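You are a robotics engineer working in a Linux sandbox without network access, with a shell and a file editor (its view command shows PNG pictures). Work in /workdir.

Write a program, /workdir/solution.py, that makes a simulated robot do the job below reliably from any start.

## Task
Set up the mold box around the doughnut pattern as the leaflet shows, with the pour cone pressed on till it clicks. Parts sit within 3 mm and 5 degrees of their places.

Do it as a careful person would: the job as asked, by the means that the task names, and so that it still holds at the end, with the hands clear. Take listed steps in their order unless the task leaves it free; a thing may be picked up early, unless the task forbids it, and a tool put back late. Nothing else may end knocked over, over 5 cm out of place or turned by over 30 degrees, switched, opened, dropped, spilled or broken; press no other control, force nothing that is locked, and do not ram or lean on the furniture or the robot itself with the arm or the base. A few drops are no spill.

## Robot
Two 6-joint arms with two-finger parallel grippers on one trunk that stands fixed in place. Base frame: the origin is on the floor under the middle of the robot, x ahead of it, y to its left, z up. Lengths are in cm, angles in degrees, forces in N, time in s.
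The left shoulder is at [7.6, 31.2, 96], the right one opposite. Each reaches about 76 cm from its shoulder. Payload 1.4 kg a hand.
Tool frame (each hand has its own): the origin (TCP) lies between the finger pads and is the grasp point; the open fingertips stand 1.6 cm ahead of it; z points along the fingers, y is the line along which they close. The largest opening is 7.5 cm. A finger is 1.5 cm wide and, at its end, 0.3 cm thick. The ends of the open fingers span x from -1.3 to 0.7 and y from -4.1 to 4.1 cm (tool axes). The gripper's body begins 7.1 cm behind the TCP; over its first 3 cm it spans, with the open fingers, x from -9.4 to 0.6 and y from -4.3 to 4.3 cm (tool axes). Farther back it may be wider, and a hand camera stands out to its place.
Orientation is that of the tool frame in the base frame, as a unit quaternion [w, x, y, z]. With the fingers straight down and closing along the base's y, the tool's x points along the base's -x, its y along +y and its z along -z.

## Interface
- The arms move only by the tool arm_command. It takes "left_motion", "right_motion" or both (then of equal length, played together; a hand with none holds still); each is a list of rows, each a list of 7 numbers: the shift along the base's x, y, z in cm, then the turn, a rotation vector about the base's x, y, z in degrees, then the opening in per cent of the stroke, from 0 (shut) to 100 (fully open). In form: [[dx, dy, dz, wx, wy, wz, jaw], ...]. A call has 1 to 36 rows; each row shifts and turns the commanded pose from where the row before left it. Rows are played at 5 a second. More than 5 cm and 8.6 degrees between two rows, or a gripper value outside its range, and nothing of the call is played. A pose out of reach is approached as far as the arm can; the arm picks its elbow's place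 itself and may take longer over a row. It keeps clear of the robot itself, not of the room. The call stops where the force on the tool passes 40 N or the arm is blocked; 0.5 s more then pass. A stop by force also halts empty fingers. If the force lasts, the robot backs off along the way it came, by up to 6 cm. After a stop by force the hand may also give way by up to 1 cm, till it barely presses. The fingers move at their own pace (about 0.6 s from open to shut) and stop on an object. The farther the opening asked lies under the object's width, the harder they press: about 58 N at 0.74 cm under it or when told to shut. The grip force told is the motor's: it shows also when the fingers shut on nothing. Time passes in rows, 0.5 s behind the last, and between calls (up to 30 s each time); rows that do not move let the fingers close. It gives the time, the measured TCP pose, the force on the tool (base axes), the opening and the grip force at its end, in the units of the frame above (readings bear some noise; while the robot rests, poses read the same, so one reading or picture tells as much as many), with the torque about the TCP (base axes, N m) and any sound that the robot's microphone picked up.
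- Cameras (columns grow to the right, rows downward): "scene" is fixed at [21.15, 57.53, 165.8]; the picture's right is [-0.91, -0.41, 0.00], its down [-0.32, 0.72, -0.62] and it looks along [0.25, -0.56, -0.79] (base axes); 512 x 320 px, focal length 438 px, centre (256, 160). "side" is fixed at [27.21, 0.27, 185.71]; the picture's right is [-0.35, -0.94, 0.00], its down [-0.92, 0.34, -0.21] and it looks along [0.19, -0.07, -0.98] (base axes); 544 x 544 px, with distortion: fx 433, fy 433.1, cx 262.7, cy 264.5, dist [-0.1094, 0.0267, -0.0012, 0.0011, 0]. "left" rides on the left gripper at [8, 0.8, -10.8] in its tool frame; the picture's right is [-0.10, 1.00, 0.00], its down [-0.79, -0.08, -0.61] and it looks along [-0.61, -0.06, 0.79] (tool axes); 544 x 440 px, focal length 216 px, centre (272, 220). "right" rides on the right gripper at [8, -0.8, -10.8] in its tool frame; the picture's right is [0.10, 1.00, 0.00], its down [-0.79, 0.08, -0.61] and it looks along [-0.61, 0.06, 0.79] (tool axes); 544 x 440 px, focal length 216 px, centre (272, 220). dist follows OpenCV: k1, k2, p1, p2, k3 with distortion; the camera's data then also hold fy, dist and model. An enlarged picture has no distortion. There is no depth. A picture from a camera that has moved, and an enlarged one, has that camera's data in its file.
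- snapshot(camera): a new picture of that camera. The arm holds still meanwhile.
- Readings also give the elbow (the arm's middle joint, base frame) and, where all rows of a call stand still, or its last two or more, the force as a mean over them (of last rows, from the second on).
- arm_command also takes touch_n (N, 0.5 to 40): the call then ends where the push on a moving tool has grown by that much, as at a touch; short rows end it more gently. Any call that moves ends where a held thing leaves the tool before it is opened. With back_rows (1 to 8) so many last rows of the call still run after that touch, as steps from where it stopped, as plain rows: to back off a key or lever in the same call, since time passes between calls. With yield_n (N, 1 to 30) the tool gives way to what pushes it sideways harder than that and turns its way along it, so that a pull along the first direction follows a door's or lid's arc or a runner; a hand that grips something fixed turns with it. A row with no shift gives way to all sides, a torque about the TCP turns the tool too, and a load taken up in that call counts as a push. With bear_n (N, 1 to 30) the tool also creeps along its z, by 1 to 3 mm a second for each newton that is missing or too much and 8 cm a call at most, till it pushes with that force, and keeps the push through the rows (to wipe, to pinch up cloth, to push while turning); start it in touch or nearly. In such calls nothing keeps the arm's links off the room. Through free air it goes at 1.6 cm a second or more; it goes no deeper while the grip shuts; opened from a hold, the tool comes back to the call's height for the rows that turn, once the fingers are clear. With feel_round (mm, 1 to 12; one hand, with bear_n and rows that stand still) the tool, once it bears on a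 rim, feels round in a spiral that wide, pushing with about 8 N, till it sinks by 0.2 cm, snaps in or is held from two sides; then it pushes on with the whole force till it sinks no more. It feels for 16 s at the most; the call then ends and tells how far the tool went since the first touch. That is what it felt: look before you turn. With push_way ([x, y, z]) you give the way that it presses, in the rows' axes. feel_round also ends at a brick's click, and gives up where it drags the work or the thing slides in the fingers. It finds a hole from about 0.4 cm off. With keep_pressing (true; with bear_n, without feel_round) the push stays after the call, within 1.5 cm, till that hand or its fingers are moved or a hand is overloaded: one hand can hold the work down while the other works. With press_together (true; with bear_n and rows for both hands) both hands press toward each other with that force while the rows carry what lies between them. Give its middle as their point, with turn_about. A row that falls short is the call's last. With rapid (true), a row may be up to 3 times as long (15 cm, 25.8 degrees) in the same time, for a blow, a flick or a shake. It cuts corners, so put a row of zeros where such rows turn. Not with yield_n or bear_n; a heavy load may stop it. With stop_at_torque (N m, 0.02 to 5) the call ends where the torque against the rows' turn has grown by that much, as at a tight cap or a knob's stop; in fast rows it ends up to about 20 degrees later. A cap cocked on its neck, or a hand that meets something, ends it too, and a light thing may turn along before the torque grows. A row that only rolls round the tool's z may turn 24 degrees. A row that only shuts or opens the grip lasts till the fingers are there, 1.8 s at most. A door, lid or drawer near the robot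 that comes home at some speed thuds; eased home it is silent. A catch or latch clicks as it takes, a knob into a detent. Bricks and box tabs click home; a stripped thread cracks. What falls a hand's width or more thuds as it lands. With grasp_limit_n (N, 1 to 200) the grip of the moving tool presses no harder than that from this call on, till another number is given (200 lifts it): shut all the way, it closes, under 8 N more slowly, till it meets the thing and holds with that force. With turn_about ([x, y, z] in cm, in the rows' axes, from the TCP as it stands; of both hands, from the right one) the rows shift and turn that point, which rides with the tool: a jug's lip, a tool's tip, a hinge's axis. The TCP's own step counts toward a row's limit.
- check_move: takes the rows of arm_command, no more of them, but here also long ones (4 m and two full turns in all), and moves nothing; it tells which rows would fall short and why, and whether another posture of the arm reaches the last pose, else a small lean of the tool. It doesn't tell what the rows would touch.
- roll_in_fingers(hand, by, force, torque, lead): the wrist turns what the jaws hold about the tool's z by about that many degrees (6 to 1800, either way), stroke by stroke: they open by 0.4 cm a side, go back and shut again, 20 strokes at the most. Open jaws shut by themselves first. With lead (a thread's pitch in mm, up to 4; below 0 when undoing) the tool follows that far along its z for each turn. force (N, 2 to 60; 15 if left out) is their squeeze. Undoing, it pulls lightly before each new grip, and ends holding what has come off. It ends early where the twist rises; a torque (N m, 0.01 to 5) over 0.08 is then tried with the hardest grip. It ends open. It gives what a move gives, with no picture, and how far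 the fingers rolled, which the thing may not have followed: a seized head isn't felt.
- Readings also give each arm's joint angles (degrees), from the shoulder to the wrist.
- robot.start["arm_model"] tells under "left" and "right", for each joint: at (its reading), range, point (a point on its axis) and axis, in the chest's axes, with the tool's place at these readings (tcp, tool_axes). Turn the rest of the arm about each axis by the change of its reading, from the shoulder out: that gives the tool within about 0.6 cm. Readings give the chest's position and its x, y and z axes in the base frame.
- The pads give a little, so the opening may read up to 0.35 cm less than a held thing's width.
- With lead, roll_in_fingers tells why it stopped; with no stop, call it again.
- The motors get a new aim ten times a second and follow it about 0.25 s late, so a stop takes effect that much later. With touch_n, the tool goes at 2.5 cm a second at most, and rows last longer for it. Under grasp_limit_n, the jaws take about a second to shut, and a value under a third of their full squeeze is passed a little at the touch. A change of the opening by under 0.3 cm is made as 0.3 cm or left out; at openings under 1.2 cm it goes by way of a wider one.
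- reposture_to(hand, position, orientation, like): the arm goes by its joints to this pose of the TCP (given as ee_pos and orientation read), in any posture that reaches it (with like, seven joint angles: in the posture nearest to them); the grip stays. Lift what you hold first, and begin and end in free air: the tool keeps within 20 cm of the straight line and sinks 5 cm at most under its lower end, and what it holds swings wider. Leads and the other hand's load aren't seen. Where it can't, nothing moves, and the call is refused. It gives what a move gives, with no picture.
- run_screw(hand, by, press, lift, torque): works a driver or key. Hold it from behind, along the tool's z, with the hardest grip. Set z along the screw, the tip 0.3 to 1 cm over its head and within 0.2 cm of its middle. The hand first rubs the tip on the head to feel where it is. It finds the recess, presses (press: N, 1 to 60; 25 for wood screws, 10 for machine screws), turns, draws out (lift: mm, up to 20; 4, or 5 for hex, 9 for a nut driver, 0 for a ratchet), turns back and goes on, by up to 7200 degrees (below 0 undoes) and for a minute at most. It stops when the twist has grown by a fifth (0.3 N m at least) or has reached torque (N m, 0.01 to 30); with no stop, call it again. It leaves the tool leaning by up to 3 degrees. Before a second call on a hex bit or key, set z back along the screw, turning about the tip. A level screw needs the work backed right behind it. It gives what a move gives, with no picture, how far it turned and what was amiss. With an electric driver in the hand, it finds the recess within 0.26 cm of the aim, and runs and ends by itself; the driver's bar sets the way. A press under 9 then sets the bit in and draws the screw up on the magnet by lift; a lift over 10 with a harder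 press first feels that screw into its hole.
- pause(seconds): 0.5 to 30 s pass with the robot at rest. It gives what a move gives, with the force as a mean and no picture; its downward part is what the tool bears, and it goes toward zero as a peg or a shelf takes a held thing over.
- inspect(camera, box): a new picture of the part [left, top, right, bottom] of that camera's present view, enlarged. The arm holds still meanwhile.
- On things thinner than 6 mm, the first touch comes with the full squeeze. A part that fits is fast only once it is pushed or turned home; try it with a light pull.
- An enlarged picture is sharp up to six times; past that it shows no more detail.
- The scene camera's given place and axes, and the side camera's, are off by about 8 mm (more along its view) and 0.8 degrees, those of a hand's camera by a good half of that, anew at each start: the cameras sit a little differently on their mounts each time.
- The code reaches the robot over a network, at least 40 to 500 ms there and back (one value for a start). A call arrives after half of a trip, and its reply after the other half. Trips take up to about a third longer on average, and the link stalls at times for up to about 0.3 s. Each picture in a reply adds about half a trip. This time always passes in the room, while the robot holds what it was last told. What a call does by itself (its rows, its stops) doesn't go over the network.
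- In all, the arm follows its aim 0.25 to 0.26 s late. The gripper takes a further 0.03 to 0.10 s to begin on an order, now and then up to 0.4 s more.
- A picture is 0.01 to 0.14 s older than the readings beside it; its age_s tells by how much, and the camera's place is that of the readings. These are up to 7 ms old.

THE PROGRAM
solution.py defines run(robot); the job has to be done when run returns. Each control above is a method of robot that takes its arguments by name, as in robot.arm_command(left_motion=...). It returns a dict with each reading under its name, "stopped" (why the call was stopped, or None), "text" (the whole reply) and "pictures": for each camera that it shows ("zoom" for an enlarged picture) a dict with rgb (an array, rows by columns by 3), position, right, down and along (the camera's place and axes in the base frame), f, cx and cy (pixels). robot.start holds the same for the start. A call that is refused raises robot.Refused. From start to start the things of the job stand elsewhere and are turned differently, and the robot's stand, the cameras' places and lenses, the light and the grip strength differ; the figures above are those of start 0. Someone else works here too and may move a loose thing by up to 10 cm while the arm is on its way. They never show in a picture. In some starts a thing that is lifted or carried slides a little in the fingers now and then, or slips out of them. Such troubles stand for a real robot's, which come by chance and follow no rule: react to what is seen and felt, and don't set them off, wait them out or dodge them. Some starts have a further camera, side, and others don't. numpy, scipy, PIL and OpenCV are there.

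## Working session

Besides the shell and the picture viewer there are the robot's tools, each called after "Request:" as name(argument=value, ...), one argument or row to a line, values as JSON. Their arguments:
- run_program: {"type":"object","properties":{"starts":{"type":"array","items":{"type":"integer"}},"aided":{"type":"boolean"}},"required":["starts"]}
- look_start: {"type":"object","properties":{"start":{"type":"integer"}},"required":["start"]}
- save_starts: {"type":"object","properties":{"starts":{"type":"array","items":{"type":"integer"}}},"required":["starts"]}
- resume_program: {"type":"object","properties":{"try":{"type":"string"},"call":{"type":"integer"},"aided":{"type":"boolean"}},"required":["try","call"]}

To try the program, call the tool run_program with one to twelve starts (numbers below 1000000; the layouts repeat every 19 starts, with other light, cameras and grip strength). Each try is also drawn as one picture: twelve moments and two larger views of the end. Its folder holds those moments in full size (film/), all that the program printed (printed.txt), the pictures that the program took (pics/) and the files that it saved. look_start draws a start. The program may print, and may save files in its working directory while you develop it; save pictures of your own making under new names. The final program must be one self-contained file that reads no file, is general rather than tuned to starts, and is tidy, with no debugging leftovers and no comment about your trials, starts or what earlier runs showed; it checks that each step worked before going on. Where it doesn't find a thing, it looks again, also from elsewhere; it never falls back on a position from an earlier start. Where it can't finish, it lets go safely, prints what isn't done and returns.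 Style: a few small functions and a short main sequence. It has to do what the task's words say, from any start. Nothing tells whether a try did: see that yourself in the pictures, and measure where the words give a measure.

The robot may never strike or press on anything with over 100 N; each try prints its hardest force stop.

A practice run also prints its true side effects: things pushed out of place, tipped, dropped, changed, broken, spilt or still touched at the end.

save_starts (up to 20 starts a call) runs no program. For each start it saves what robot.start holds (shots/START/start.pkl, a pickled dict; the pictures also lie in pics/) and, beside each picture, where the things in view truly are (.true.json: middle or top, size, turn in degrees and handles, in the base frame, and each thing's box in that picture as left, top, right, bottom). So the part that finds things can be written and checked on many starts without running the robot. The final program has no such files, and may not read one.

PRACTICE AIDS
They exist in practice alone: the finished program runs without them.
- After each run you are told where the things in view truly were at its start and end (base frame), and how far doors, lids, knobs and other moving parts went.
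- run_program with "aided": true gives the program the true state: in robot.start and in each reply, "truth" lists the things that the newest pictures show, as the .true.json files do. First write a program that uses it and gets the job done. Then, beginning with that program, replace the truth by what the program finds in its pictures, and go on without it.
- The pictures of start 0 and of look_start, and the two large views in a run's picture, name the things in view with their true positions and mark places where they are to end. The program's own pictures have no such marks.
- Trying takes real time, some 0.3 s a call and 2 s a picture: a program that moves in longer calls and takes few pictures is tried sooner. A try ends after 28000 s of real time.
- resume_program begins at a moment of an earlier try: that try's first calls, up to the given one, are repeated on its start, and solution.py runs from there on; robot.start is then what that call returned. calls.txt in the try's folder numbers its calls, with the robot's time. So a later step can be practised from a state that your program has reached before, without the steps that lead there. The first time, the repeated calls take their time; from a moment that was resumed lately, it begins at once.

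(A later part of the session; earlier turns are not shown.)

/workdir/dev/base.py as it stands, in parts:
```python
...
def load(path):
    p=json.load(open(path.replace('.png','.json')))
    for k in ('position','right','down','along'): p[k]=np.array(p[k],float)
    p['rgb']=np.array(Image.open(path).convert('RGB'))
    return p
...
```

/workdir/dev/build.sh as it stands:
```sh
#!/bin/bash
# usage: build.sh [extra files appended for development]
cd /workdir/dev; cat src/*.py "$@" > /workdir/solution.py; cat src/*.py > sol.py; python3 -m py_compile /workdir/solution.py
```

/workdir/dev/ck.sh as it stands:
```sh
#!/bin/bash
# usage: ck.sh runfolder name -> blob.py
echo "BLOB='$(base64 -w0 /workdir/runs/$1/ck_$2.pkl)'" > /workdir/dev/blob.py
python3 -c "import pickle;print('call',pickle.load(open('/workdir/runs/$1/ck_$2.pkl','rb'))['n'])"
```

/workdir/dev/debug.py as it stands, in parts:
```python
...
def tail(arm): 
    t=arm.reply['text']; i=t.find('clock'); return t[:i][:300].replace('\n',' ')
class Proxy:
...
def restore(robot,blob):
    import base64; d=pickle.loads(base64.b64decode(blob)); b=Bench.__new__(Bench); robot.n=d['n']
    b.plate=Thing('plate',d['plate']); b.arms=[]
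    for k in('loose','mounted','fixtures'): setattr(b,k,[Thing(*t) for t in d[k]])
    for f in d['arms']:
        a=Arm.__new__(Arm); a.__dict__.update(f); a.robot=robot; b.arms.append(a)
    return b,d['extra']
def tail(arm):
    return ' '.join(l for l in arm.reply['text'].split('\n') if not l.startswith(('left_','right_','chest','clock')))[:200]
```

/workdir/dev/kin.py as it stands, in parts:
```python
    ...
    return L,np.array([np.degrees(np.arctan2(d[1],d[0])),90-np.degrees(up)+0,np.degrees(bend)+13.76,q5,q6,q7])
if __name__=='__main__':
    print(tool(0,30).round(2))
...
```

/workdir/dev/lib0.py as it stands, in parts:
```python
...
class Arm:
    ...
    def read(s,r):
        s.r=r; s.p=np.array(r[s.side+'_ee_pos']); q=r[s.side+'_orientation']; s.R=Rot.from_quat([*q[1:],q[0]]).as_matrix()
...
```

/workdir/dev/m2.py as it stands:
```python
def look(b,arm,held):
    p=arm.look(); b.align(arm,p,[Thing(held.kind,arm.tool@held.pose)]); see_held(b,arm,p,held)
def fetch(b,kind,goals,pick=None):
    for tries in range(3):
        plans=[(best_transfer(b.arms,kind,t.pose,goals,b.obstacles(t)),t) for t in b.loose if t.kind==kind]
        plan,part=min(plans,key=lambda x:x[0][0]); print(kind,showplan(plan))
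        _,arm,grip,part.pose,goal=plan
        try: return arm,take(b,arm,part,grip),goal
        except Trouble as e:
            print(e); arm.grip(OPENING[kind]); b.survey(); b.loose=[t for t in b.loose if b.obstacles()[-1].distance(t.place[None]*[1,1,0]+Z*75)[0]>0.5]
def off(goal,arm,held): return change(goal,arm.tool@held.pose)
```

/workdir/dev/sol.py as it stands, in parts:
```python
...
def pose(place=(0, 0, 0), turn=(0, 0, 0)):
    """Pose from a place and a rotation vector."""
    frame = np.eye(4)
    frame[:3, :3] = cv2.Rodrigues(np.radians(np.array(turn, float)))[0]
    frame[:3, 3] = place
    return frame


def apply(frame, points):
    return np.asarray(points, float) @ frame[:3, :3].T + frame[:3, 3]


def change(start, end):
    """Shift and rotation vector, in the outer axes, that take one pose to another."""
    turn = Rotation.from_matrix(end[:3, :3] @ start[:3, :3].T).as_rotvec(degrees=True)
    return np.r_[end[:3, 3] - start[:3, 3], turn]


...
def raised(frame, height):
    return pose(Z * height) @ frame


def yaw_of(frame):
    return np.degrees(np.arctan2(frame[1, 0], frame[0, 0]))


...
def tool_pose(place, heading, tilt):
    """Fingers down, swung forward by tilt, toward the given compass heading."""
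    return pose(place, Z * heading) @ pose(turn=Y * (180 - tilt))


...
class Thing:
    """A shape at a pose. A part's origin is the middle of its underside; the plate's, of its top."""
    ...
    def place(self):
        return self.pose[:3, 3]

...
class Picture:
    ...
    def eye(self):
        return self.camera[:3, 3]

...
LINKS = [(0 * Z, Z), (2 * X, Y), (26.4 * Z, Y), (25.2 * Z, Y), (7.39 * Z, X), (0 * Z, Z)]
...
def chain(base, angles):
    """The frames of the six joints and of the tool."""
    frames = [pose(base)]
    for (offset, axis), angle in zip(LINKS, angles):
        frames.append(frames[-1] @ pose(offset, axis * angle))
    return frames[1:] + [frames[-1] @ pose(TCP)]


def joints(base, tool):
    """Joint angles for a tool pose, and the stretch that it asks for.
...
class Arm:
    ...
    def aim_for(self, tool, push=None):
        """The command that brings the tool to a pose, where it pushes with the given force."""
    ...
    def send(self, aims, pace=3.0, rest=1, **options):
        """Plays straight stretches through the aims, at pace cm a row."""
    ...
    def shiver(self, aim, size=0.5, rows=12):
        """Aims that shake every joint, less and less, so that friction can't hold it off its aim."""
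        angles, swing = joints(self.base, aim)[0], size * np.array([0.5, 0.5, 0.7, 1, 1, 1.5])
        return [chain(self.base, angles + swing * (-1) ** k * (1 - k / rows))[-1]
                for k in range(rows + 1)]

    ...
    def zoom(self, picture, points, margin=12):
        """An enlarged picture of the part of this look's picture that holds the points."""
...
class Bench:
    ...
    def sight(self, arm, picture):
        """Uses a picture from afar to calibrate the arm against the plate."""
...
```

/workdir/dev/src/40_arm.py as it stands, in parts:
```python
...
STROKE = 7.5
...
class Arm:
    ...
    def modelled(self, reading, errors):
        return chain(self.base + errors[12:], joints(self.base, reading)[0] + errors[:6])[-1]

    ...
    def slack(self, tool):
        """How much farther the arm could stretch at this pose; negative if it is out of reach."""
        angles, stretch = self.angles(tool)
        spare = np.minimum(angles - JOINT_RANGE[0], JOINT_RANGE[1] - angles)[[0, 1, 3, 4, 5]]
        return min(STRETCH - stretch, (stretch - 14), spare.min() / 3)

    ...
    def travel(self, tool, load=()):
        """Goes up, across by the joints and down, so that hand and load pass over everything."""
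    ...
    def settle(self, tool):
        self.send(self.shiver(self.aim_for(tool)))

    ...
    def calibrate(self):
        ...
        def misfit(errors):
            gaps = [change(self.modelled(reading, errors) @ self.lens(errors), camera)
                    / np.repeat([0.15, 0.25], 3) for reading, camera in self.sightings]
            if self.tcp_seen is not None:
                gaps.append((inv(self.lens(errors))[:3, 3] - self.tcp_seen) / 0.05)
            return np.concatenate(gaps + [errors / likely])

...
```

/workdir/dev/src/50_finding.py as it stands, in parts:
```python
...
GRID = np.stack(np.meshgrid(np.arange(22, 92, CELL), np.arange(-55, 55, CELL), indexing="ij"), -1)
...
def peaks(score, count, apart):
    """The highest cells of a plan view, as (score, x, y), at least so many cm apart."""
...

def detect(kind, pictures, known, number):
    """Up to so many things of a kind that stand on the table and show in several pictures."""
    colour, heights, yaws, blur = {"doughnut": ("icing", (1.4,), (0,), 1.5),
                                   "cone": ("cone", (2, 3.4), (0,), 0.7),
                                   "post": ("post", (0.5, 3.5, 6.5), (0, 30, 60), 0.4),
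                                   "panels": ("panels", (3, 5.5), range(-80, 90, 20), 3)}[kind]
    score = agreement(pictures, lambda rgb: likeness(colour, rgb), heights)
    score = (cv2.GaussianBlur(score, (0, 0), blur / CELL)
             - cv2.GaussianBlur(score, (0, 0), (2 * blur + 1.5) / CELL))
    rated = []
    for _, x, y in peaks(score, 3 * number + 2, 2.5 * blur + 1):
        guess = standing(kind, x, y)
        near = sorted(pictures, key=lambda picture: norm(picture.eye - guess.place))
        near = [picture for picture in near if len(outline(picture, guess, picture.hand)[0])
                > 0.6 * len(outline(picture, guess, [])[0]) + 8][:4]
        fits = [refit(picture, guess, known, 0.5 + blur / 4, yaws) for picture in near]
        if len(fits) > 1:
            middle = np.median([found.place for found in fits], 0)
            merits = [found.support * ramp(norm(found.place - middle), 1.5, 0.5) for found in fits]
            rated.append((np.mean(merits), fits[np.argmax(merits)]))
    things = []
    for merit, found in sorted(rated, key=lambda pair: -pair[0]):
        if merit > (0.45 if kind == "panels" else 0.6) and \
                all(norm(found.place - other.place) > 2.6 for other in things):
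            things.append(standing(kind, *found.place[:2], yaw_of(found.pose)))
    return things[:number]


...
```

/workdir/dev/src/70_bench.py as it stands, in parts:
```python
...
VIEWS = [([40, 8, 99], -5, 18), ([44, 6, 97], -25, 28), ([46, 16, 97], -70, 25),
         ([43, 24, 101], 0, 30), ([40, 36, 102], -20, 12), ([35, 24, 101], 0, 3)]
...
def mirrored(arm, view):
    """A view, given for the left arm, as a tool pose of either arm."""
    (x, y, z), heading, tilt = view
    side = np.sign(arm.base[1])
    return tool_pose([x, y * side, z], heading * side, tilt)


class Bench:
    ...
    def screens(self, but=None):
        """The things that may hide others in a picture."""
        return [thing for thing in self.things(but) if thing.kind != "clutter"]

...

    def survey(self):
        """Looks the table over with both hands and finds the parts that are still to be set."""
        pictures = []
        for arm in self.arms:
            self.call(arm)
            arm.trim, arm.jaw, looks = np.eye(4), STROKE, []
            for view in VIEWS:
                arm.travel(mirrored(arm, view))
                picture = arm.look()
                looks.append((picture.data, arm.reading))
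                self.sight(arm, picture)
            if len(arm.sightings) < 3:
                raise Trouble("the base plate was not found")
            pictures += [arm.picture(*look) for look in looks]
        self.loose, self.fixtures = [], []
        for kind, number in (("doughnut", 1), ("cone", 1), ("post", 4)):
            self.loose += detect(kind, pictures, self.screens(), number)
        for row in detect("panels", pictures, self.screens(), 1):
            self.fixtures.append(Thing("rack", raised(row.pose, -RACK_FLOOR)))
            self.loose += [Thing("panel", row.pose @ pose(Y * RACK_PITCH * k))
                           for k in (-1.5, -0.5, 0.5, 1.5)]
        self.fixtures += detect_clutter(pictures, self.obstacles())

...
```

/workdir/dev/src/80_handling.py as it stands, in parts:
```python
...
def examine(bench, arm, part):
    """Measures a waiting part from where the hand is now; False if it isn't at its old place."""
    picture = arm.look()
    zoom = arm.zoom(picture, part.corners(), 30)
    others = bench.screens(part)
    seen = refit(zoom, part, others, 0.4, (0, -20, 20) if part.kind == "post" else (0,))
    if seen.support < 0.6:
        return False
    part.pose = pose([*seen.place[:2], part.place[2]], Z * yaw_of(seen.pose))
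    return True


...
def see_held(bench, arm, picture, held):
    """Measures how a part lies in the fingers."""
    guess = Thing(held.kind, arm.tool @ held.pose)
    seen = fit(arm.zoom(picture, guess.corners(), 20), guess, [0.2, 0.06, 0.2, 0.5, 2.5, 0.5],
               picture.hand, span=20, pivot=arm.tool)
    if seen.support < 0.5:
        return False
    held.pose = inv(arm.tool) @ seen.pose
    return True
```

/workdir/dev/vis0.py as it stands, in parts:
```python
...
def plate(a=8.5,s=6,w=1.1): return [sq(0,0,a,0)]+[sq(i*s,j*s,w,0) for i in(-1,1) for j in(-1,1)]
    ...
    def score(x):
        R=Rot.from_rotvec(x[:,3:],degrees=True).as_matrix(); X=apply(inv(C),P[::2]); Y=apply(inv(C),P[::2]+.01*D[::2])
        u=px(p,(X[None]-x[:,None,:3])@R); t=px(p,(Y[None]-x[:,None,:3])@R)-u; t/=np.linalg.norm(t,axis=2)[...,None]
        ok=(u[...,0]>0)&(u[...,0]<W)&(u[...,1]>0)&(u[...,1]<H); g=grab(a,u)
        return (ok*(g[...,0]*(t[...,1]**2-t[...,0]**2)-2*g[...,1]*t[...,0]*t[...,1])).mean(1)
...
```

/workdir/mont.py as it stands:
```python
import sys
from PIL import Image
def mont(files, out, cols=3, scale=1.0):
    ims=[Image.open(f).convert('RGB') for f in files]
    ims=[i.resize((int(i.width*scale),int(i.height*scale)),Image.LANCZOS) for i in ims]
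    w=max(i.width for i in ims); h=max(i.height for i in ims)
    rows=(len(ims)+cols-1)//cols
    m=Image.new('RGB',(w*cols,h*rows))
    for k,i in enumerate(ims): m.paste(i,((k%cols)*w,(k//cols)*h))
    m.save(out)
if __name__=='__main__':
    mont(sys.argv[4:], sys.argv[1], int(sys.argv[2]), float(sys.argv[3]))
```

Request:
run_program(
  starts=[3,5,12],
)

```text
start 3: the program ran to its end; ended at 307 s after 113 calls; force stops 0; side effects: none; picture: runs/011_start3/film.png
truly, at the start (base frame, cm): doughnut pattern middle [40.2, -33.2, 74.9], turned 97.0 degrees; corner post middle [36.5, -12.5, 77.5], turned 146.0 degrees; corner post middle [50.8, -23.2, 77.5], turned 47.0 degrees; corner post middle [44.3, -13.5, 77.5], turned 179.0 degrees; corner post middle [50.4, -31.8, 77.5], turned -25.0 degrees; mold panel middle [51.7, 27.4, 77.3], turned 12.0 degrees; mold panel middle [52.4, 23.9, 77.3], turned 12.0 degrees; mold panel middle [53.2, 20.4, 77.3], turned 12.0 degrees; mold panel middle [53.9, 16.9, 77.3], turned 12.0 degrees; pour cone middle [56.8, -28.2, 75.8], turned -119.0 degrees; display sign middle [44.8, 56.2, 83.5], turned 180.0 degrees; sign rest middle [44.8, 56.5, 75.0], turned -90.0 degrees; letter a block middle [36.8, -41.0, 75.6], turned -90.0 degrees; tube lid middle [35.8, 66.0, 74.7], turned 180.0 degrees; letter m block middle [45.3, -41.0, 75.6], turned -90.0 degrees; tube lid middle [44.6, 66.0, 74.7], turned 180.0 degrees
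truly, at the end (base frame, cm): doughnut pattern middle [40.2, -33.2, 74.9], turned 97.0 degrees; corner post middle [36.5, -12.5, 77.5], turned 146.0 degrees; corner post middle [50.8, -23.2, 77.5], turned 47.0 degrees; corner post middle [44.3, -13.5, 77.5], turned 179.0 degrees; corner post middle [50.4, -31.8, 77.5], turned -25.0 degrees; mold panel middle [51.7, 27.4, 77.3], turned 12.0 degrees; mold panel middle [52.4, 23.9, 77.3], turned 12.0 degrees; mold panel middle [53.2, 20.4, 77.3], turned 12.0 degrees; mold panel middle [53.9, 16.9, 77.3], turned 12.0 degrees; pour cone middle [56.8, -28.2, 75.8], turned -119.0 degrees; mold base middle [47.8, 0.5, 76.5], turned -90.0 degrees; slotted block middle [52.8, 22.1, 74.8], turned -78.0 degrees; letter a block middle [36.8, -41.0, 75.6], turned -90.0 degrees; letter c block middle [36.8, -48.5, 75.6], turned -90.0 degrees; letter m block middle [45.3, -41.0, 75.6], turned -90.0 degrees; letter t block middle [45.3, -48.5, 75.6], turned -90.0 degrees

start 5: the program ran to its end; ended at 287 s after 113 calls; force stops 0; side effects: none; picture: runs/011_start5/film.png
truly, at the start (base frame, cm): doughnut pattern middle [37.6, -14.9, 74.9], turned 162.0 degrees; corner post middle [57.3, -29.2, 77.5], turned -46.0 degrees; corner post middle [60.7, -3.4, 77.5], turned 61.0 degrees; corner post middle [44.5, -26.1, 77.5], turned -128.0 degrees; corner post middle [46.2, -12.4, 77.5], turned -135.0 degrees; mold panel middle [58.9, 26.4, 77.3], turned -14.0 degrees; mold panel middle [58.0, 22.9, 77.3], turned -14.0 degrees; mold panel middle [57.1, 19.4, 77.3], turned -14.0 degrees; mold panel middle [56.3, 15.9, 77.3], turned -14.0 degrees; pour cone middle [46.2, -18.6, 75.8], turned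 137.0 degrees; letter c block middle [36.8, -48.5, 75.6], turned -90.0 degrees; letter a block middle [36.8, -41.0, 75.6], turned -90.0 degrees; display sign middle [44.8, 56.2, 83.5], turned 180.0 degrees; letter t block middle [45.3, -48.5, 75.6], turned -90.0 degrees; letter m block middle [45.3, -41.0, 75.6], turned -90.0 degrees; sign rest middle [44.8, 56.5, 75.0], turned -90.0 degrees
truly, at the end (base frame, cm): doughnut pattern middle [37.6, -14.9, 74.9], turned 162.0 degrees; corner post middle [57.3, -29.2, 77.5], turned -46.0 degrees; corner post middle [60.7, -3.4, 77.5], turned 61.0 degrees; corner post middle [44.5, -26.1, 77.5], turned -128.0 degrees; corner post middle [46.2, -12.4, 77.5], turned -135.0 degrees; mold panel middle [58.9, 26.4, 77.3], turned -14.0 degrees; mold panel middle [58.0, 22.9, 77.3], turned -14.0 degrees; mold panel middle [57.1, 19.4, 77.3], turned -14.0 degrees; mold panel middle [56.3, 15.9, 77.3], turned -14.0 degrees; pour cone middle [46.2, -18.6, 75.8], turned 137.0 degrees; mold base middle [47.8, 0.5, 76.5], turned -90.0 degrees; slotted block middle [57.6, 21.2, 74.8], turned -104.0 degrees; leaflet middle [79.1, 9.8, 87.3], turned -84.0 degrees; letter a block middle [36.8, -41.0, 75.6], turned -90.0 degrees; letter c block middle [36.8, -48.5, 75.6], turned -90.0 degrees; letter m block middle [45.3, -41.0, 75.6], turned -90.0 degrees

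start 12: the program ran to its end; ended at 263 s after 113 calls; force stops 0; side effects: none; picture: runs/011_start12/film.png
truly, at the start (base frame, cm): doughnut pattern middle [57.8, -14.4, 74.9], turned 176.0 degrees; corner post middle [41.5, -18.9, 77.5], turned -42.0 degrees; corner post middle [47.7, -17.8, 77.5], turned -126.0 degrees; corner post middle [54.2, -24.2, 77.5], turned -134.0 degrees; corner post middle [33.5, -18.8, 77.5], turned 49.0 degrees; mold panel middle [57.3, 23.7, 77.3], turned -27.0 degrees; mold panel middle [55.7, 20.5, 77.3], turned -27.0 degrees; mold panel middle [54.0, 17.3, 77.3], turned -27.0 degrees; mold panel middle [52.4, 14.0, 77.3], turned -27.0 degrees; pour cone middle [31.0, -6.0, 75.8], turned -99.0 degrees; display sign middle [44.8, 56.2, 83.5], turned 180.0 degrees; letter a block middle [36.8, -41.0, 75.6], turned -90.0 degrees; letter m block middle [45.3, -41.0, 75.6], turned -90.0 degrees; sign rest middle [44.8, 56.5, 75.0], turned -90.0 degrees; tube lid middle [35.8, 66.0, 74.7], turned 180.0 degrees; mold base middle [47.8, 0.5, 76.5], turned -90.0 degrees
truly, at the end (base frame, cm): doughnut pattern middle [57.8, -14.4, 74.9], turned 176.0 degrees; corner post middle [41.5, -18.9, 77.5], turned -42.0 degrees; corner post middle [47.7, -17.8, 77.5], turned -126.0 degrees; corner post middle [54.2, -24.2, 77.5], turned -134.0 degrees; corner post middle [33.5, -18.8, 77.5], turned 49.0 degrees; mold panel middle [57.3, 23.7, 77.3], turned -27.0 degrees; mold panel middle [55.7, 20.5, 77.3], turned -27.0 degrees; mold panel middle [54.0, 17.3, 77.3], turned -27.0 degrees; mold panel middle [52.4, 14.0, 77.3], turned -27.0 degrees; pour cone middle [31.0, -6.0, 75.8], turned -99.0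 degrees; mold base middle [47.8, 0.5, 76.5], turned -90.0 degrees; slotted block middle [54.9, 18.9, 74.8], turned -117.0 degrees; letter a block middle [36.8, -41.0, 75.6], turned -90.0 degrees; letter c block middle [36.8, -48.5, 75.6], turned -90.0 degrees; letter m block middle [45.3, -41.0, 75.6], turned -90.0 degrees; letter t block middle [45.3, -48.5, 75.6], turned -90.0 degrees
```

```bash
cd /workdir/dev; cat > t13.py <<'E'
from off import *
D=[(n,s,d) for n in (3,5,12) for s,d in pickle.load(open(f'/workdir/runs/011_start{n}/sight.pkl','rb')).items()]
def levers(base,q):
    *F,tip=chain(base,q); com=apply(tip,[-3,0,-11])
    return np.array([np.cross(com-f[:3,3],-Z)@f[:3,:3]@ax for f,(_,ax) in zip(F,LINKS)])
def model(d,reading,e,c):
    q=joints(d['base'],reading)[0]
    return chain(d['base']+e[12:15],q+e[:6]+c*levers(d['base'],q))[-1]
lens=lambda d,e:d['mount']@pose(e[6:9],e[9:12])
likely=np.r_[5,[2.5]*5,[.35]*3,[.4]*3,2.5,2.5,1.2]
def res(d,e,c,S): return np.array([change(model(d,r,e,c),cam@inv(lens(d,e))) for r,cam in S])
def solve(d,S,c0,free,sc=.03):
    def f(x):
        e=x[:15]; c=c0+(x[15:] if free else 0)
        return np.r_[(res(d,e,c,S)/np.repeat([.1,.25],3)).ravel(),(inv(lens(d,e))[:3,3]-d['tcp'])/.05,e/likely,x[15:]/sc]
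    x=least_squares(f,np.r_[d['errors'],np.zeros(6)],method='lm',ftol=1e-4).x; return x[:15],c0+x[15:]
rms=lambda r:np.sqrt((r**2).mean(0))
if __name__=='__main__':
  C=[]
  for n,s,d in D:
    S=d['S'];n0=d['n0']; print(n,s,n0,len(S))
    r=res(d,d['errors'],0,S[n0:]); print('  predict mean',r.mean(0),'rms',rms(r))
    e,c=solve(d,S,np.zeros(6),False); print('  all fit     ',rms(res(d,e,c,S)))
    e,c=solve(d,S,np.zeros(6),True,.1); print('  with sag    ',rms(res(d,e,c,S)),c*100); C.append(c)
  c=np.mean(C,0); print(c)
  for n,s,d in D:
    S=d['S'];n0=d['n0']
    e,_=solve(d,S[:n0],c,False); r=res(d,e,c,S[n0:]); print('  predict mean',r.mean(0),'rms',rms(r))
E
python3 t13.py
```

```text
3 right 6 20
  predict mean [-0.02 -0.32 -0.25 -0.35  0.06 -0.11] rms [0.11 0.35 0.26 0.4  0.15 0.17]
  all fit      [0.08 0.13 0.11 0.2  0.19 0.17]
  with sag     [0.08 0.12 0.09 0.17 0.13 0.18] [0.   2.62 1.93 3.02 9.13 0.36]
3 left 6 18
  predict mean [ 0.16  0.07 -0.05  0.73 -0.01 -0.11] rms [0.2  0.15 0.11 0.81 0.22 0.16]
  all fit      [0.1  0.1  0.08 0.43 0.26 0.18]
  with sag     [0.08 0.08 0.08 0.37 0.16 0.18] [ 0.    2.66 -2.47  8.49  4.81 -0.7 ]
5 right 6 20
  predict mean [ 0.07 -0.1  -0.13 -0.61  0.37  0.13] rms [0.12 0.14 0.16 0.66 0.43 0.18]
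  all fit      [0.07 0.09 0.1  0.29 0.33 0.17]
  with sag     [0.06 0.08 0.1  0.23 0.14 0.18] [ 0.    3.48 -1.97  7.22  6.71 -0.39]
5 left 6 18
  predict mean [ 0.3   0.24 -0.02  0.62  0.31  0.18] rms [0.36 0.27 0.06 0.67 0.36 0.24]
  all fit      [0.14 0.14 0.07 0.32 0.24 0.18]
  with sag     [0.14 0.13 0.08 0.27 0.19 0.16] [ 0.    1.71 -1.66  5.65 10.03 -0.71]
12 right 6 20
  predict mean [ 0.17  0.09 -0.09 -0.25  0.26 -0.09] rms [0.3  0.18 0.12 0.29 0.3  0.26]
  all fit      [0.08 0.09 0.06 0.17 0.17 0.22]
  with sag     [0.09 0.08 0.07 0.16 0.13 0.2 ] [ 0.    1.32 -1.14  2.6   6.83  3.19]
12 left 6 18
  predict mean [-0.06  0.14 -0.17  0.14  0.13 -0.06] rms [0.08 0.15 0.19 0.15 0.19 0.12]
  all fit      [0.05 0.07 0.07 0.09 0.17 0.12]
  with sag     [0.04 0.06 0.04 0.08 0.07 0.12] [ 0.    2.23 -1.28  3.63  1.84 -0.09]
[ 0.    0.02 -0.01  0.05  0.07  0.  ]
  predict mean [ 0.06 -0.27 -0.12 -0.26 -0.19 -0.09] rms [0.11 0.29 0.15 0.29 0.23 0.16]
  predict mean [ 0.17  0.05  0.12  0.59 -0.27 -0.09] rms [0.2  0.11 0.14 0.65 0.32 0.14]
  predict mean [ 0.16 -0.05  0.05 -0.44  0.04  0.12] rms [0.18 0.09 0.11 0.5  0.16 0.16]
  predict mean [ 0.25  0.21  0.17  0.46 -0.09  0.17] rms [0.31 0.24 0.18 0.49 0.22 0.23]
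  predict mean [ 0.13  0.1   0.07 -0.11 -0.   -0.08] rms [0.27 0.17 0.1  0.19 0.13 0.26]
  predict mean [-0.03  0.12 -0.01  0.03 -0.09 -0.05] rms [0.05 0.13 0.04 0.14 0.12 0.1 ]
```

```bash
cd /workdir/dev; python3 - <<'E'
s=open('src/70_bench.py').read()
s=s.replace('''            arm.trim, arm.jaw, looks = np.eye(4), STROKE, []
            for view in VIEWS:
                arm.travel(mirrored(arm, view))
''','''            arm.trim, arm.jaw, looks = np.eye(4), STROKE, []
            for view in self.views(arm):
                arm.travel(view)
                arm.settle(view)
''')
s=s.replace('''    def survey(self):''','''    def views(self, arm):
        """Poses to look from: high over the table, then, once the plate is known, low before it."""
        yield from (mirrored(arm, view) for view in VIEWS)
        if arm.sightings:
            way = self.plate.place - arm.base
            for swing, tilt in ((-30, 40), (30, 25)):
                view = tool_pose(self.plate.place - 5 * way / norm(way) + 12 * Z,
                                 np.degrees(np.arctan2(way[1], way[0])) + swing, tilt)
                if arm.slack(view) > 0:
                    yield view

    def survey(self):''')
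s=s.replace('''            self.loose += detect(kind, pictures, self.screens(), number)
''','''            number -= sum(part.kind == kind for part in self.mounted)
            if number:
                self.loose += detect(kind, pictures, self.screens(), number, self.plate)
''').replace('detect("panels", pictures, self.screens(), 1)','detect("panels", pictures, self.screens(), 1, self.plate)')
open('src/70_bench.py','w').write(s)
s=open('src/50_finding.py').read()
s=s.replace("def detect(kind, pictures, known, number):","def detect(kind, pictures, known, number, plate):")
s=s.replace("""    rated = []
    for _, x, y in peaks(score, 3""","""    score[np.abs((GRID - plate.place[:2]) @ plate.pose[:2, :2]).max(2) < 9] = -1
    rated = []
    for _, x, y in peaks(score, 3""")
open('src/50_finding.py','w').write(s)
s=open('src/80_handling.py').read()
s=s.replace("""    if seen.support < 0.6:
        return False
    part.pose = pose([*seen.place[:2], part.place[2]], Z * yaw_of(seen.pose))
""","""    if seen.support < 0.4:
        return False
    part.pose = pose([*seen.place[:2], part.place[2]], Z * yaw_of(seen.pose))
""").replace("if seen.support < 0.5:","if seen.support < 0.4:")
open('src/80_handling.py','w').write(s)
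s=open('src/40_arm.py').read()
s=s.replace("""            gaps = [change(self.modelled(reading, errors) @ self.lens(errors), camera)
                    / np.repeat([0.15, 0.25], 3) for reading, camera in self.sightings]""","""            gaps = [change(self.modelled(reading, errors), camera @ inv(self.lens(errors)))
                    / np.repeat([0.12, 0.25], 3) for reading, camera in self.sightings]""")
open('src/40_arm.py','w').write(s)
E
./build.sh debug.py m2.py m1.py
```

```text
(no output)
```

Request:
run_program(
  starts=[0],
)

```text
start 0: the program ran to its end; ended at 256 s after 126 calls; force stops 0; side effects: mold post2 is still touched; picture: runs/012_start0/film.png
truly, at the start (base frame, cm): doughnut pattern middle [42.8, -25.4, 74.9], turned 26.0 degrees; corner post middle [49.6, 17.4, 77.5], turned -23.0 degrees; corner post middle [66.3, 2.7, 77.5], turned -17.0 degrees; corner post middle [55.7, -13.7, 77.5], turned 31.0 degrees; corner post middle [45.2, -13.8, 77.5], turned -169.0 degrees; mold panel middle [59.6, 33.8, 77.3], turned -23.0 degrees; mold panel middle [58.2, 30.5, 77.3], turned -23.0 degrees; mold panel middle [56.8, 27.2, 77.3], turned -23.0 degrees; mold panel middle [55.4, 23.9, 77.3], turned -23.0 degrees; pour cone middle [46.2, -7.9, 75.8], turned 124.0 degrees; letter c block middle [41.8, -43.5, 75.6], turned -90.0 degrees; letter a block middle [41.8, -36.0, 75.6], turned -90.0 degrees; display sign middle [49.8, 61.2, 83.5], turned 180.0 degrees; letter t block middle [50.3, -43.5, 75.6], turned -90.0 degrees; letter m block middle [50.3, -36.0, 75.6], turned -90.0 degrees; tube lid middle [40.8, 71.0, 74.7], turned 180.0 degrees
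truly, at the end (base frame, cm): doughnut pattern middle [52.9, 5.5, 77.1], turned 44.0 degrees; corner post middle [49.6, 17.4, 77.5], turned -23.0 degrees; corner post middle [66.3, 2.7, 77.5], turned -17.0 degrees; corner post middle [58.9, -0.6, 80.2], turned 0.0 degrees; corner post middle [45.2, -13.8, 77.5], turned -169.0 degrees; mold panel middle [59.6, 33.8, 77.3], turned -23.0 degrees; mold panel middle [58.2, 30.5, 77.3], turned -23.0 degrees; mold panel middle [56.8, 27.2, 77.3], turned -23.0 degrees; mold panel middle [55.4, 23.9, 77.3], turned -23.0 degrees; pour cone middle [52.8, 5.5, 79.9], turned 173.0 degrees; mold base middle [52.8, 5.5, 76.5], turned -90.0 degrees; leaflet middle [83.7, 6.5, 87.3], turned -91.0 degrees; slotted block middle [57.5, 28.9, 74.8], turned -113.0 degrees; display sign middle [49.8, 61.2, 83.5], turned 180.0 degrees; letter m block middle [50.3, -36.0, 75.6], turned -90.0 degrees; sign rest middle [49.8, 61.5, 75.0], turned -90.0 degrees
t joints allow a turn about the tool's z of: [120.0, -120.0]
0.2 [-0.03 -0.05  0.11  0.21 -0.18  0.1 ] [3.3 0.3 0. ] left joints allow a turn about the tool's z of: [120.0, -120.0]
  fit 11 plate 0.98 317 sw -0.1 [ 0.02 -0.1   0.04  0.09 -0.01  0.09]
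  fit 12 cone 0.87 171 sw 0.1 [-0.    0.    0.    0.01  0.04 -0.  ]
     [-0.05  0.02  0.14  0.17 -0.1   0.26]
0 [ 0.02 -0.03  0.04  0.13 -0.37  0.07] [0.6 0.2 2. ] left joints allow a turn about the tool's z of: [120.0, -120.0]
  fit 13 plate 0.98 316 sw -0.1 [ 0.02 -0.03  0.02  0.09  0.03 -0.01]
  fit 14 cone 0.88 172 sw 0.1 [-0.01 -0.    0.    0.    0.06  0.  ]
     [ 0.01 -0.03  0.11  0.15 -0.33  0.12]
-0.15 [ 0.07  0.01  0.04  0.1  -0.62 -0.05] [-4.5  1.9  4.1] left joints allow a turn about the tool's z of: [120.0, -120.0]
  fit 15 plate 0.97 312 sw -0.1 [ 0.04 -0.01  0.04 -0.01  0.02 -0.03]
  fit 16 cone 0.87 172 sw 0.1 [-0.   -0.    0.   -0.01  0.1   0.01]
     [ 0.03 -0.02  0.11  0.1  -0.5   0.02]
-0.3 [ 0.1   0.02  0.05  0.15 -0.56 -0.08] [-3.6  2.1  5.6] left joints allow a turn about the tool's z of: [120.0, -120.0]
  fit 17 plate 0.96 312 sw -0.1 [0.05 0.01 0.04 0.03 0.06 0.02]
  fit 18 cone 0.88 173 sw 0.1 [ 0.   -0.   -0.   -0.01  0.16  0.01]
     [ 0.03 -0.02  0.1   0.14 -0.45  0.06]
-0.45 [ 0.1   0.    0.08  0.17 -0.59  0.07] [-4.2  2.7  8.6] left joints allow a turn about the tool's z of: [120.0, -120.0]
  fit 19 plate 0.96 310 sw -0.1 [ 0.01 -0.    0.01  0.01  0.05  0.01]
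  fit 20 cone 0.87 171 sw 0.1 [-0.01 -0.    0.   -0.01  0.35  0.01]
     [ 0.03 -0.02  0.09  0.22 -0.29  0.06]
-0.6 [ 0.07 -0.02  0.01  0.2  -0.53 -0.05] [-5.7  3.5 11.7] left joints allow a turn about the tool's z of: [120.0, -120.0]
  fit 21 plate 0.96 311 sw -0.1 [ 0.04 -0.03  0.06  0.01  0.05  0.01]
  fit 22 cone 0.87 173 sw 0.0 [ 0.    0.   -0.01 -0.02  0.27  0.01]
     [ 0.02 -0.02  0.09  0.24 -0.25  0.06]
CHECKPOINT posts call 110
post right cost 0.7 tilt 40 along -0.2 heading 31>3
  fit 23 post 0.77 204 sw -2.5 [-0.6  -0.5  -0.17  0.27 -0.14  2.35]
  fit 24 post 0.70 226 sw -1.1 [ 0.01 -0.65 -0.04  0.29  0.04 15.21]
  fit 25 post 0.75 250 sw -2.4 [ -0.71  -0.23  -0.16   0.22  -0.18 -15.17]
  fit 26 plate 0.94 53 sw -0.4 [ 0.   -0.05  0.12  0.18 -0.17  0.24]
  fit 27 post 0.53 117 sw -1.9 [0.05 0.06 0.12 0.04 0.01 0.04]
  fit 28 plate 0.74 35 sw 0.0 [-0.02  0.04 -0.01 -0.08 -0.02  0.2 ]
  fit 29 post 0.61 141 sw -1.7 [ 0.16  0.01  0.25  0.09 -0.16 -0.05]
[-0.06 -0.11  1.81 -0.26  0.26  0.16]
CHECKPOINT post call 126
```

```bash
cd /workdir; cut -c1-200 runs/012_start0/printed.txt | head -24; grep -i -B3 -A3 "click" runs/012_start0/replies.txt | cut -c1-200 | head -20
```

```text
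CHECKPOINT survey call 51
doughnut right cost 2.7 tilt 30 along -0.6 heading 15>33
  fit 1 doughnut 0.78 223 sw 0.0 [-1.12  0.   -0.13 -0.02 -0.25  0.08]
  fit 2 plate 0.98 277 sw -0.3 [-0.1  -0.03  0.28 -0.5  -0.47  0.18]
  fit 3 doughnut 0.88 247 sw -0.2 [ 0.15  0.03  0.16 -0.09 -2.04  0.03]
  fit 4 plate 0.99 287 sw -0.1 [-0.02  0.03  0.02 -0.34 -0.4  -0.05]
  fit 5 doughnut 0.85 239 sw -0.2 [-0.01  0.    0.04 -0.02  0.32  0.01]
[ 0.03 -0.    3.34 -0.64  0.43 -0.09]
[-0.31 -0.37  0.3  -0.85  0.71 -0.12] [-0.4  0.6  2.3] right joints allow a turn about the tool's z of: [110.0, -120.0]
cone left cost 0.8 tilt 30 along -0.3 heading -75>-27
  fit 6 cone 0.92 193 sw 1.5 [ 0.17 -0.15  0.16  0.04  0.09 -0.03]
  fit 7 plate 0.99 286 sw -0.0 [-0.1  -0.02 -0.03  0.01 -0.1  -0.16]
  fit 8 cone 0.98 195 sw 0.5 [-0.07 -0.03 -0.34  0.1  -0.71 -0.04]
  fit 9 plate 0.97 298 sw -0.0 [-0.08 -0.09 -0.09  0.07 -0.03  0.07]
  fit 10 cone 0.92 183 sw -0.1 [ 0.04  0.   -0.06 -0.07 -0.15  0.04]
[-0.35  0.15  1.19  0.24  0.19  0.24]
CHECKPOINT cone call 86
1.0 [-0.07 -0.05  1.    0.13 -0.05  0.06] [-2.8  1.  -0.9] left joints allow a turn about the tool's z of: [120.0, -120.0]
0.7 [ 0.04  0.03  0.7   0.11 -0.16  0.07] [-3.1  1.9 -0.4] left joints allow a turn about the tool's z of: [120.0, -120.0]
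0.4 [ 0.01 -0.02  0.42  0.13 -0.2  -0.07] [-3.3  1.9  0.3] left joints allow a turn about the tool's z of: [120.0, -120.0]
0.2 [-0.03 -0.05  0.11  0.21 -0.18  0.1 ] [3.3 0.3 0. ] left joints allow a turn about the tool's z of: [120.0, -120.0]
  fit 11 plate 0.98 317 sw -0.1 [ 0.02 -0.1   0.04  0.09 -0.01  0.09]
  fit 12 cone 0.87 171 sw 0.1 [-0.    0.    0.    0.01  0.04 -0.  ]
     [-0.05  0.02  0.14  0.17 -0.1   0.26]
```

```bash
cd /workdir; python3 mont.py pics/a.png 4 0.8 runs/012_start0/fits/0{23,24,25,26,27,28,29}*.jpg; cd dev; ./ck.sh 012_start0 cone; sed -i "s/if not l.startswith(('left_','right_','chest','clock'))/if not l.startswith(('left','right','chest','clock'))/" debug.py
cat > m4.py <<'E'
def run(robot):
    robot=Proxy(robot); b,x=restore(robot,BLOB); arm=b.arms[x['arm']]; held=Thing('cone',x['held']); goal=x['goal']; DBG['on']=False
    for h in (1.0,.5,0): arm.send(arm.shiver(arm.aim_for(raised(goal,h)@inv(held.pose)),.3,6))
    for F in (2,4,6,8,10,12,14):
        arm.send([arm.aim_for(goal@inv(held.pose),-Z*F)],pace=.3,rest=2); print(F,change(goal@inv(held.pose),arm.aim_for(goal@inv(held.pose),-Z*F))[:3]-change(goal@inv(held.pose),arm.aim_for(goal@inv(held.pose)))[:3],off(goal,arm,held),arm.force,tail(arm)); look(b,arm,held); print('     ',off(goal,arm,held),held.pose[:3,3])
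        if arm.reply['stopped']: break
    print(arm.reply.keys()); print(arm.reply['text'])
E
./build.sh debug.py m2.py blob.py m4.py
```

```text
call 86
```

View /workdir/pics/a.png

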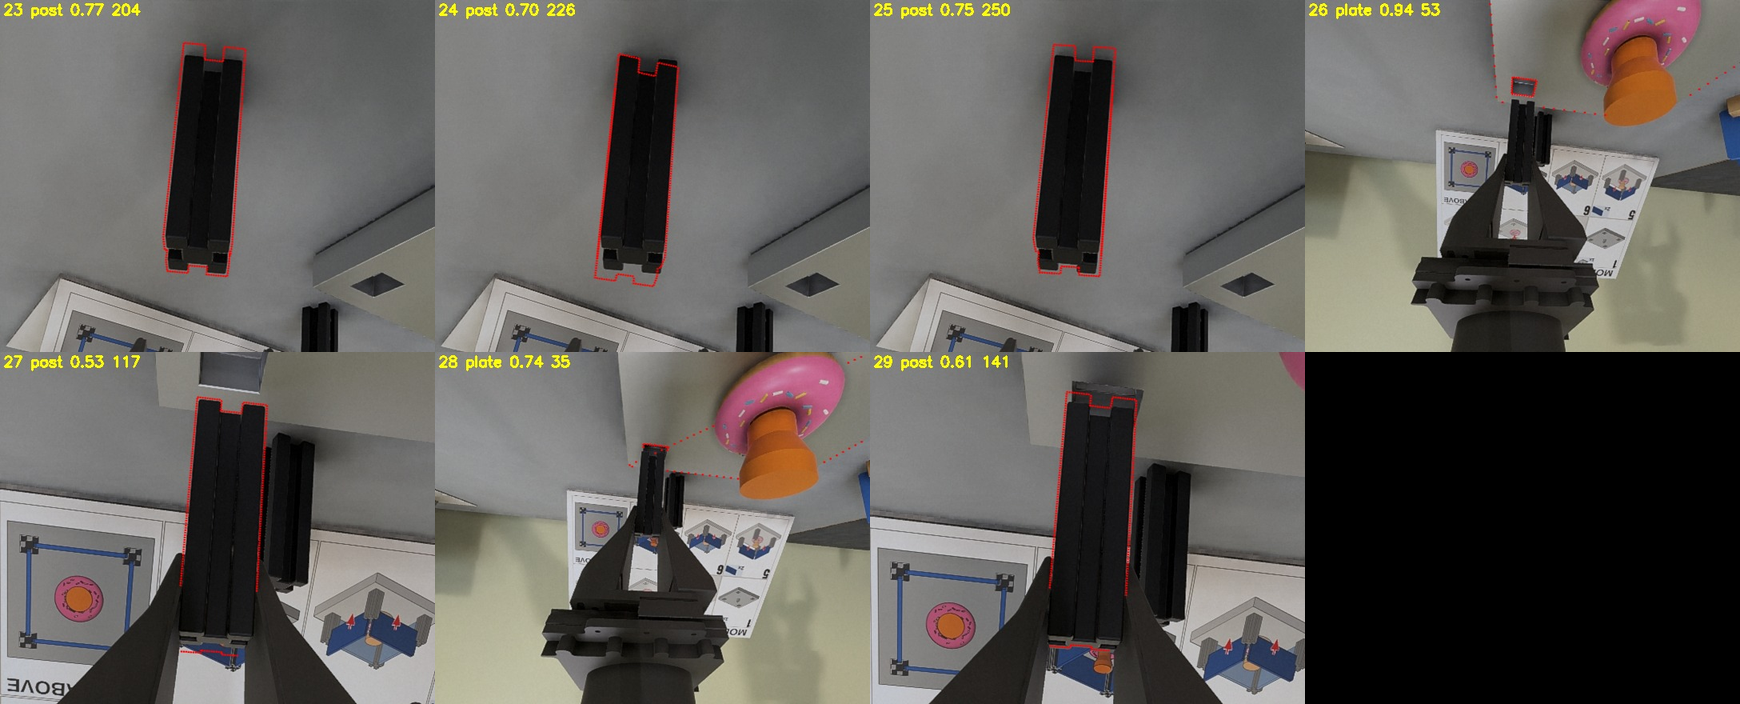

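Request:
resume_program(
  try="012_start0",
  call=86,
)

```text
start 0: the program ran to its end; ended at 217 s after 18 calls; force stops 1, the hardest at 45 N; side effects: mold cone is still touched; picture: runs/013_start0/film.png
truly, at the start (base frame, cm): doughnut pattern middle [42.8, -25.4, 74.9], turned 26.0 degrees; corner post middle [49.6, 17.4, 77.5], turned -23.0 degrees; corner post middle [66.3, 2.7, 77.5], turned -17.0 degrees; corner post middle [55.7, -13.7, 77.5], turned 31.0 degrees; corner post middle [45.2, -13.8, 77.5], turned -169.0 degrees; mold panel middle [59.6, 33.8, 77.3], turned -23.0 degrees; mold panel middle [58.2, 30.5, 77.3], turned -23.0 degrees; mold panel middle [56.8, 27.2, 77.3], turned -23.0 degrees; mold panel middle [55.4, 23.9, 77.3], turned -23.0 degrees; pour cone middle [46.2, -7.9, 75.8], turned 124.0 degrees; letter c block middle [41.8, -43.5, 75.6], turned -90.0 degrees; letter a block middle [41.8, -36.0, 75.6], turned -90.0 degrees; display sign middle [49.8, 61.2, 83.5], turned 180.0 degrees; letter t block middle [50.3, -43.5, 75.6], turned -90.0 degrees; letter m block middle [50.3, -36.0, 75.6], turned -90.0 degrees; tube lid middle [40.8, 71.0, 74.7], turned 180.0 degrees
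truly, at the end (base frame, cm): doughnut pattern middle [52.9, 5.5, 77.1], turned 44.0 degrees; corner post middle [49.6, 17.4, 77.5], turned -23.0 degrees; corner post middle [66.3, 2.7, 77.5], turned -17.0 degrees; corner post middle [55.7, -13.7, 77.5], turned 31.0 degrees; corner post middle [45.2, -13.8, 77.5], turned -169.0 degrees; mold panel middle [59.6, 33.8, 77.3], turned -23.0 degrees; mold panel middle [58.2, 30.5, 77.3], turned -23.0 degrees; mold panel middle [56.8, 27.2, 77.3], turned -23.0 degrees; mold panel middle [55.4, 23.9, 77.3], turned -23.0 degrees; pour cone middle [52.8, 5.5, 79.8], turned 172.0 degrees; mold base middle [52.8, 5.5, 76.5], turned -90.0 degrees; slotted block middle [57.5, 28.9, 74.8], turned -113.0 degrees; leaflet middle [83.7, 6.5, 87.3], turned -91.0 degrees; letter c block middle [41.8, -43.5, 75.6], turned -90.0 degrees; letter a block middle [41.8, -36.0, 75.6], turned -90.0 degrees; letter t block middle [50.3, -43.5, 75.6], turned -90.0 degrees
2 [-0.68  0.36 -0.95] [-0.04 -0.04 -0.14  0.08 -0.3   0.05] [-1.2  1.4  9.4] 
      [ 0.03 -0.02  0.09  0.18 -0.18  0.2 ] [ 1.31 -0.03  2.72]
4 [-1.38  0.73 -1.86] [-0.05  0.02 -0.26  0.15 -0.13  0.15] [-4.6  2.9 19.2] heard: snap
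      [-0.01  0.01 -0.02  0.11  0.04  0.25] [ 1.34 -0.03  2.7 ]
6 [-2.12  1.13 -2.75] [-0.2   0.11 -0.55  0.38  0.22  0.29] [-4.6  3.5 26.3] 
      [-0.01  0.   -0.02  0.19  0.05  0.39] [ 1.36 -0.03  2.68]
8 [-2.87  1.52 -3.56] [-0.2   0.14 -0.59  0.48  0.41  0.41] [-9.1  6.2 37.1] 
      [-0.02  0.01 -0.02  0.27  0.17  0.41] [ 1.37 -0.03  2.65]
10 [-3.64  1.93 -4.32] [ 0.63 -0.23  1.15 -0.52 -1.57  0.43] [-4.9  3.7 15.4] stops so far: 1, the hardest at 45 N stopped in row 2 (left hand): the force on the tool passed its limit at 45 N (the readings are from after the stop); the commanded pose is now the measured one
      [ 0.58 -0.23  1.18 -0.48 -1.26  0.53] [ 1.39 -0.03  2.63]
dict_keys(['stopped', 'text', 'clock', 'left_ee_pos', 'left_orientation', 'left_ft_force', 'left_wrist_torque', 'left_finger_gap', 'left_gripper_force', 'left_joint angles', 'left_elbow', 'right_ee_pos', 'right_orientation', 'right_ft_force', 'right_wrist_torque', 'right_finger_gap', 'right_gripper_force', 'right_joint angles', 'right_elbow', "left joints allow a turn about the tool's z of", 'chest position', 'chest axes', 'stops so far', 'stopped in row 2 (left hand)', 'pictures'])
clock: 216.8
left_ee_pos: [52.7, 5.85, 80.16]
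left_orientation: [0.233, 0.228, 0.943, -0.068]
left_ft_force: [-4.9, 3.7, 15.4]
left_wrist_torque: [-0.06, -0.05, -0.02]
left_finger_gap: 3.1
left_gripper_force: 36.5
left_joint angles: [26.9, 49.1, 0.0, 77.7, 25.1, 88.6, 0.1]
left_elbow: [25.6, 20.1, 113.3]
right_ee_pos: [25.7, -42.49, 101.91]
right_orientation: [0.057, 0.006, 0.998, -0.007]
right_ft_force: [-0.4, -0.1, -0.8]
right_wrist_torque: [0.0, 0.0, 0.02]
right_finger_gap: 7.48
right_gripper_force: 0.1
right_joint angles: [-29.1, -5.0, 0.0, 99.7, 79.3, 87.5, -28.3]
right_elbow: [5.7, -29.81, 122.31]
left joints allow a turn about the tool's z of: [120.0, -120.0]
chest position: [-0.05, 0.01, 95.98]
chest axes: [[1.0, 0.0, 0.0004], [0.0, 1.0, 0.0], [-0.0004, 0.0, 1.0]]
stops so far: 1, the hardest at 45 N
stopped in row 2 (left hand): the force on the tool passed its limit at 45 N (the readings are from after the stop); the commanded pose is now the measured one
```

```bash
cd /workdir; grep finger_gap runs/012_start0/replies.txt | tail -2; python3 - <<'E'
from PIL import Image
a=Image.open('runs/012_start0/fits/027_post.jpg').crop((170,20,400,420)).resize((460,800),Image.LANCZOS)
b=Image.open('runs/012_start0/fits/023_post.jpg').crop((150,20,380,420)).resize((460,800),Image.LANCZOS)
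import glob
f=sorted(glob.glob('runs/012_start0/pics/*zoom.png'))[-2]
c=Image.open(f).crop((170,20,400,420)).resize((460,800),Image.LANCZOS).point(lambda v:int(255*(v/255)**.5))
m=Image.new('RGB',(1380,800)); m.paste(a,(0,0)); m.paste(b,(460,0)); m.paste(c,(920,0)); m.save('pics/a.png')
E
```

```text
left_finger_gap: 5.18
right_finger_gap: 1.96
```

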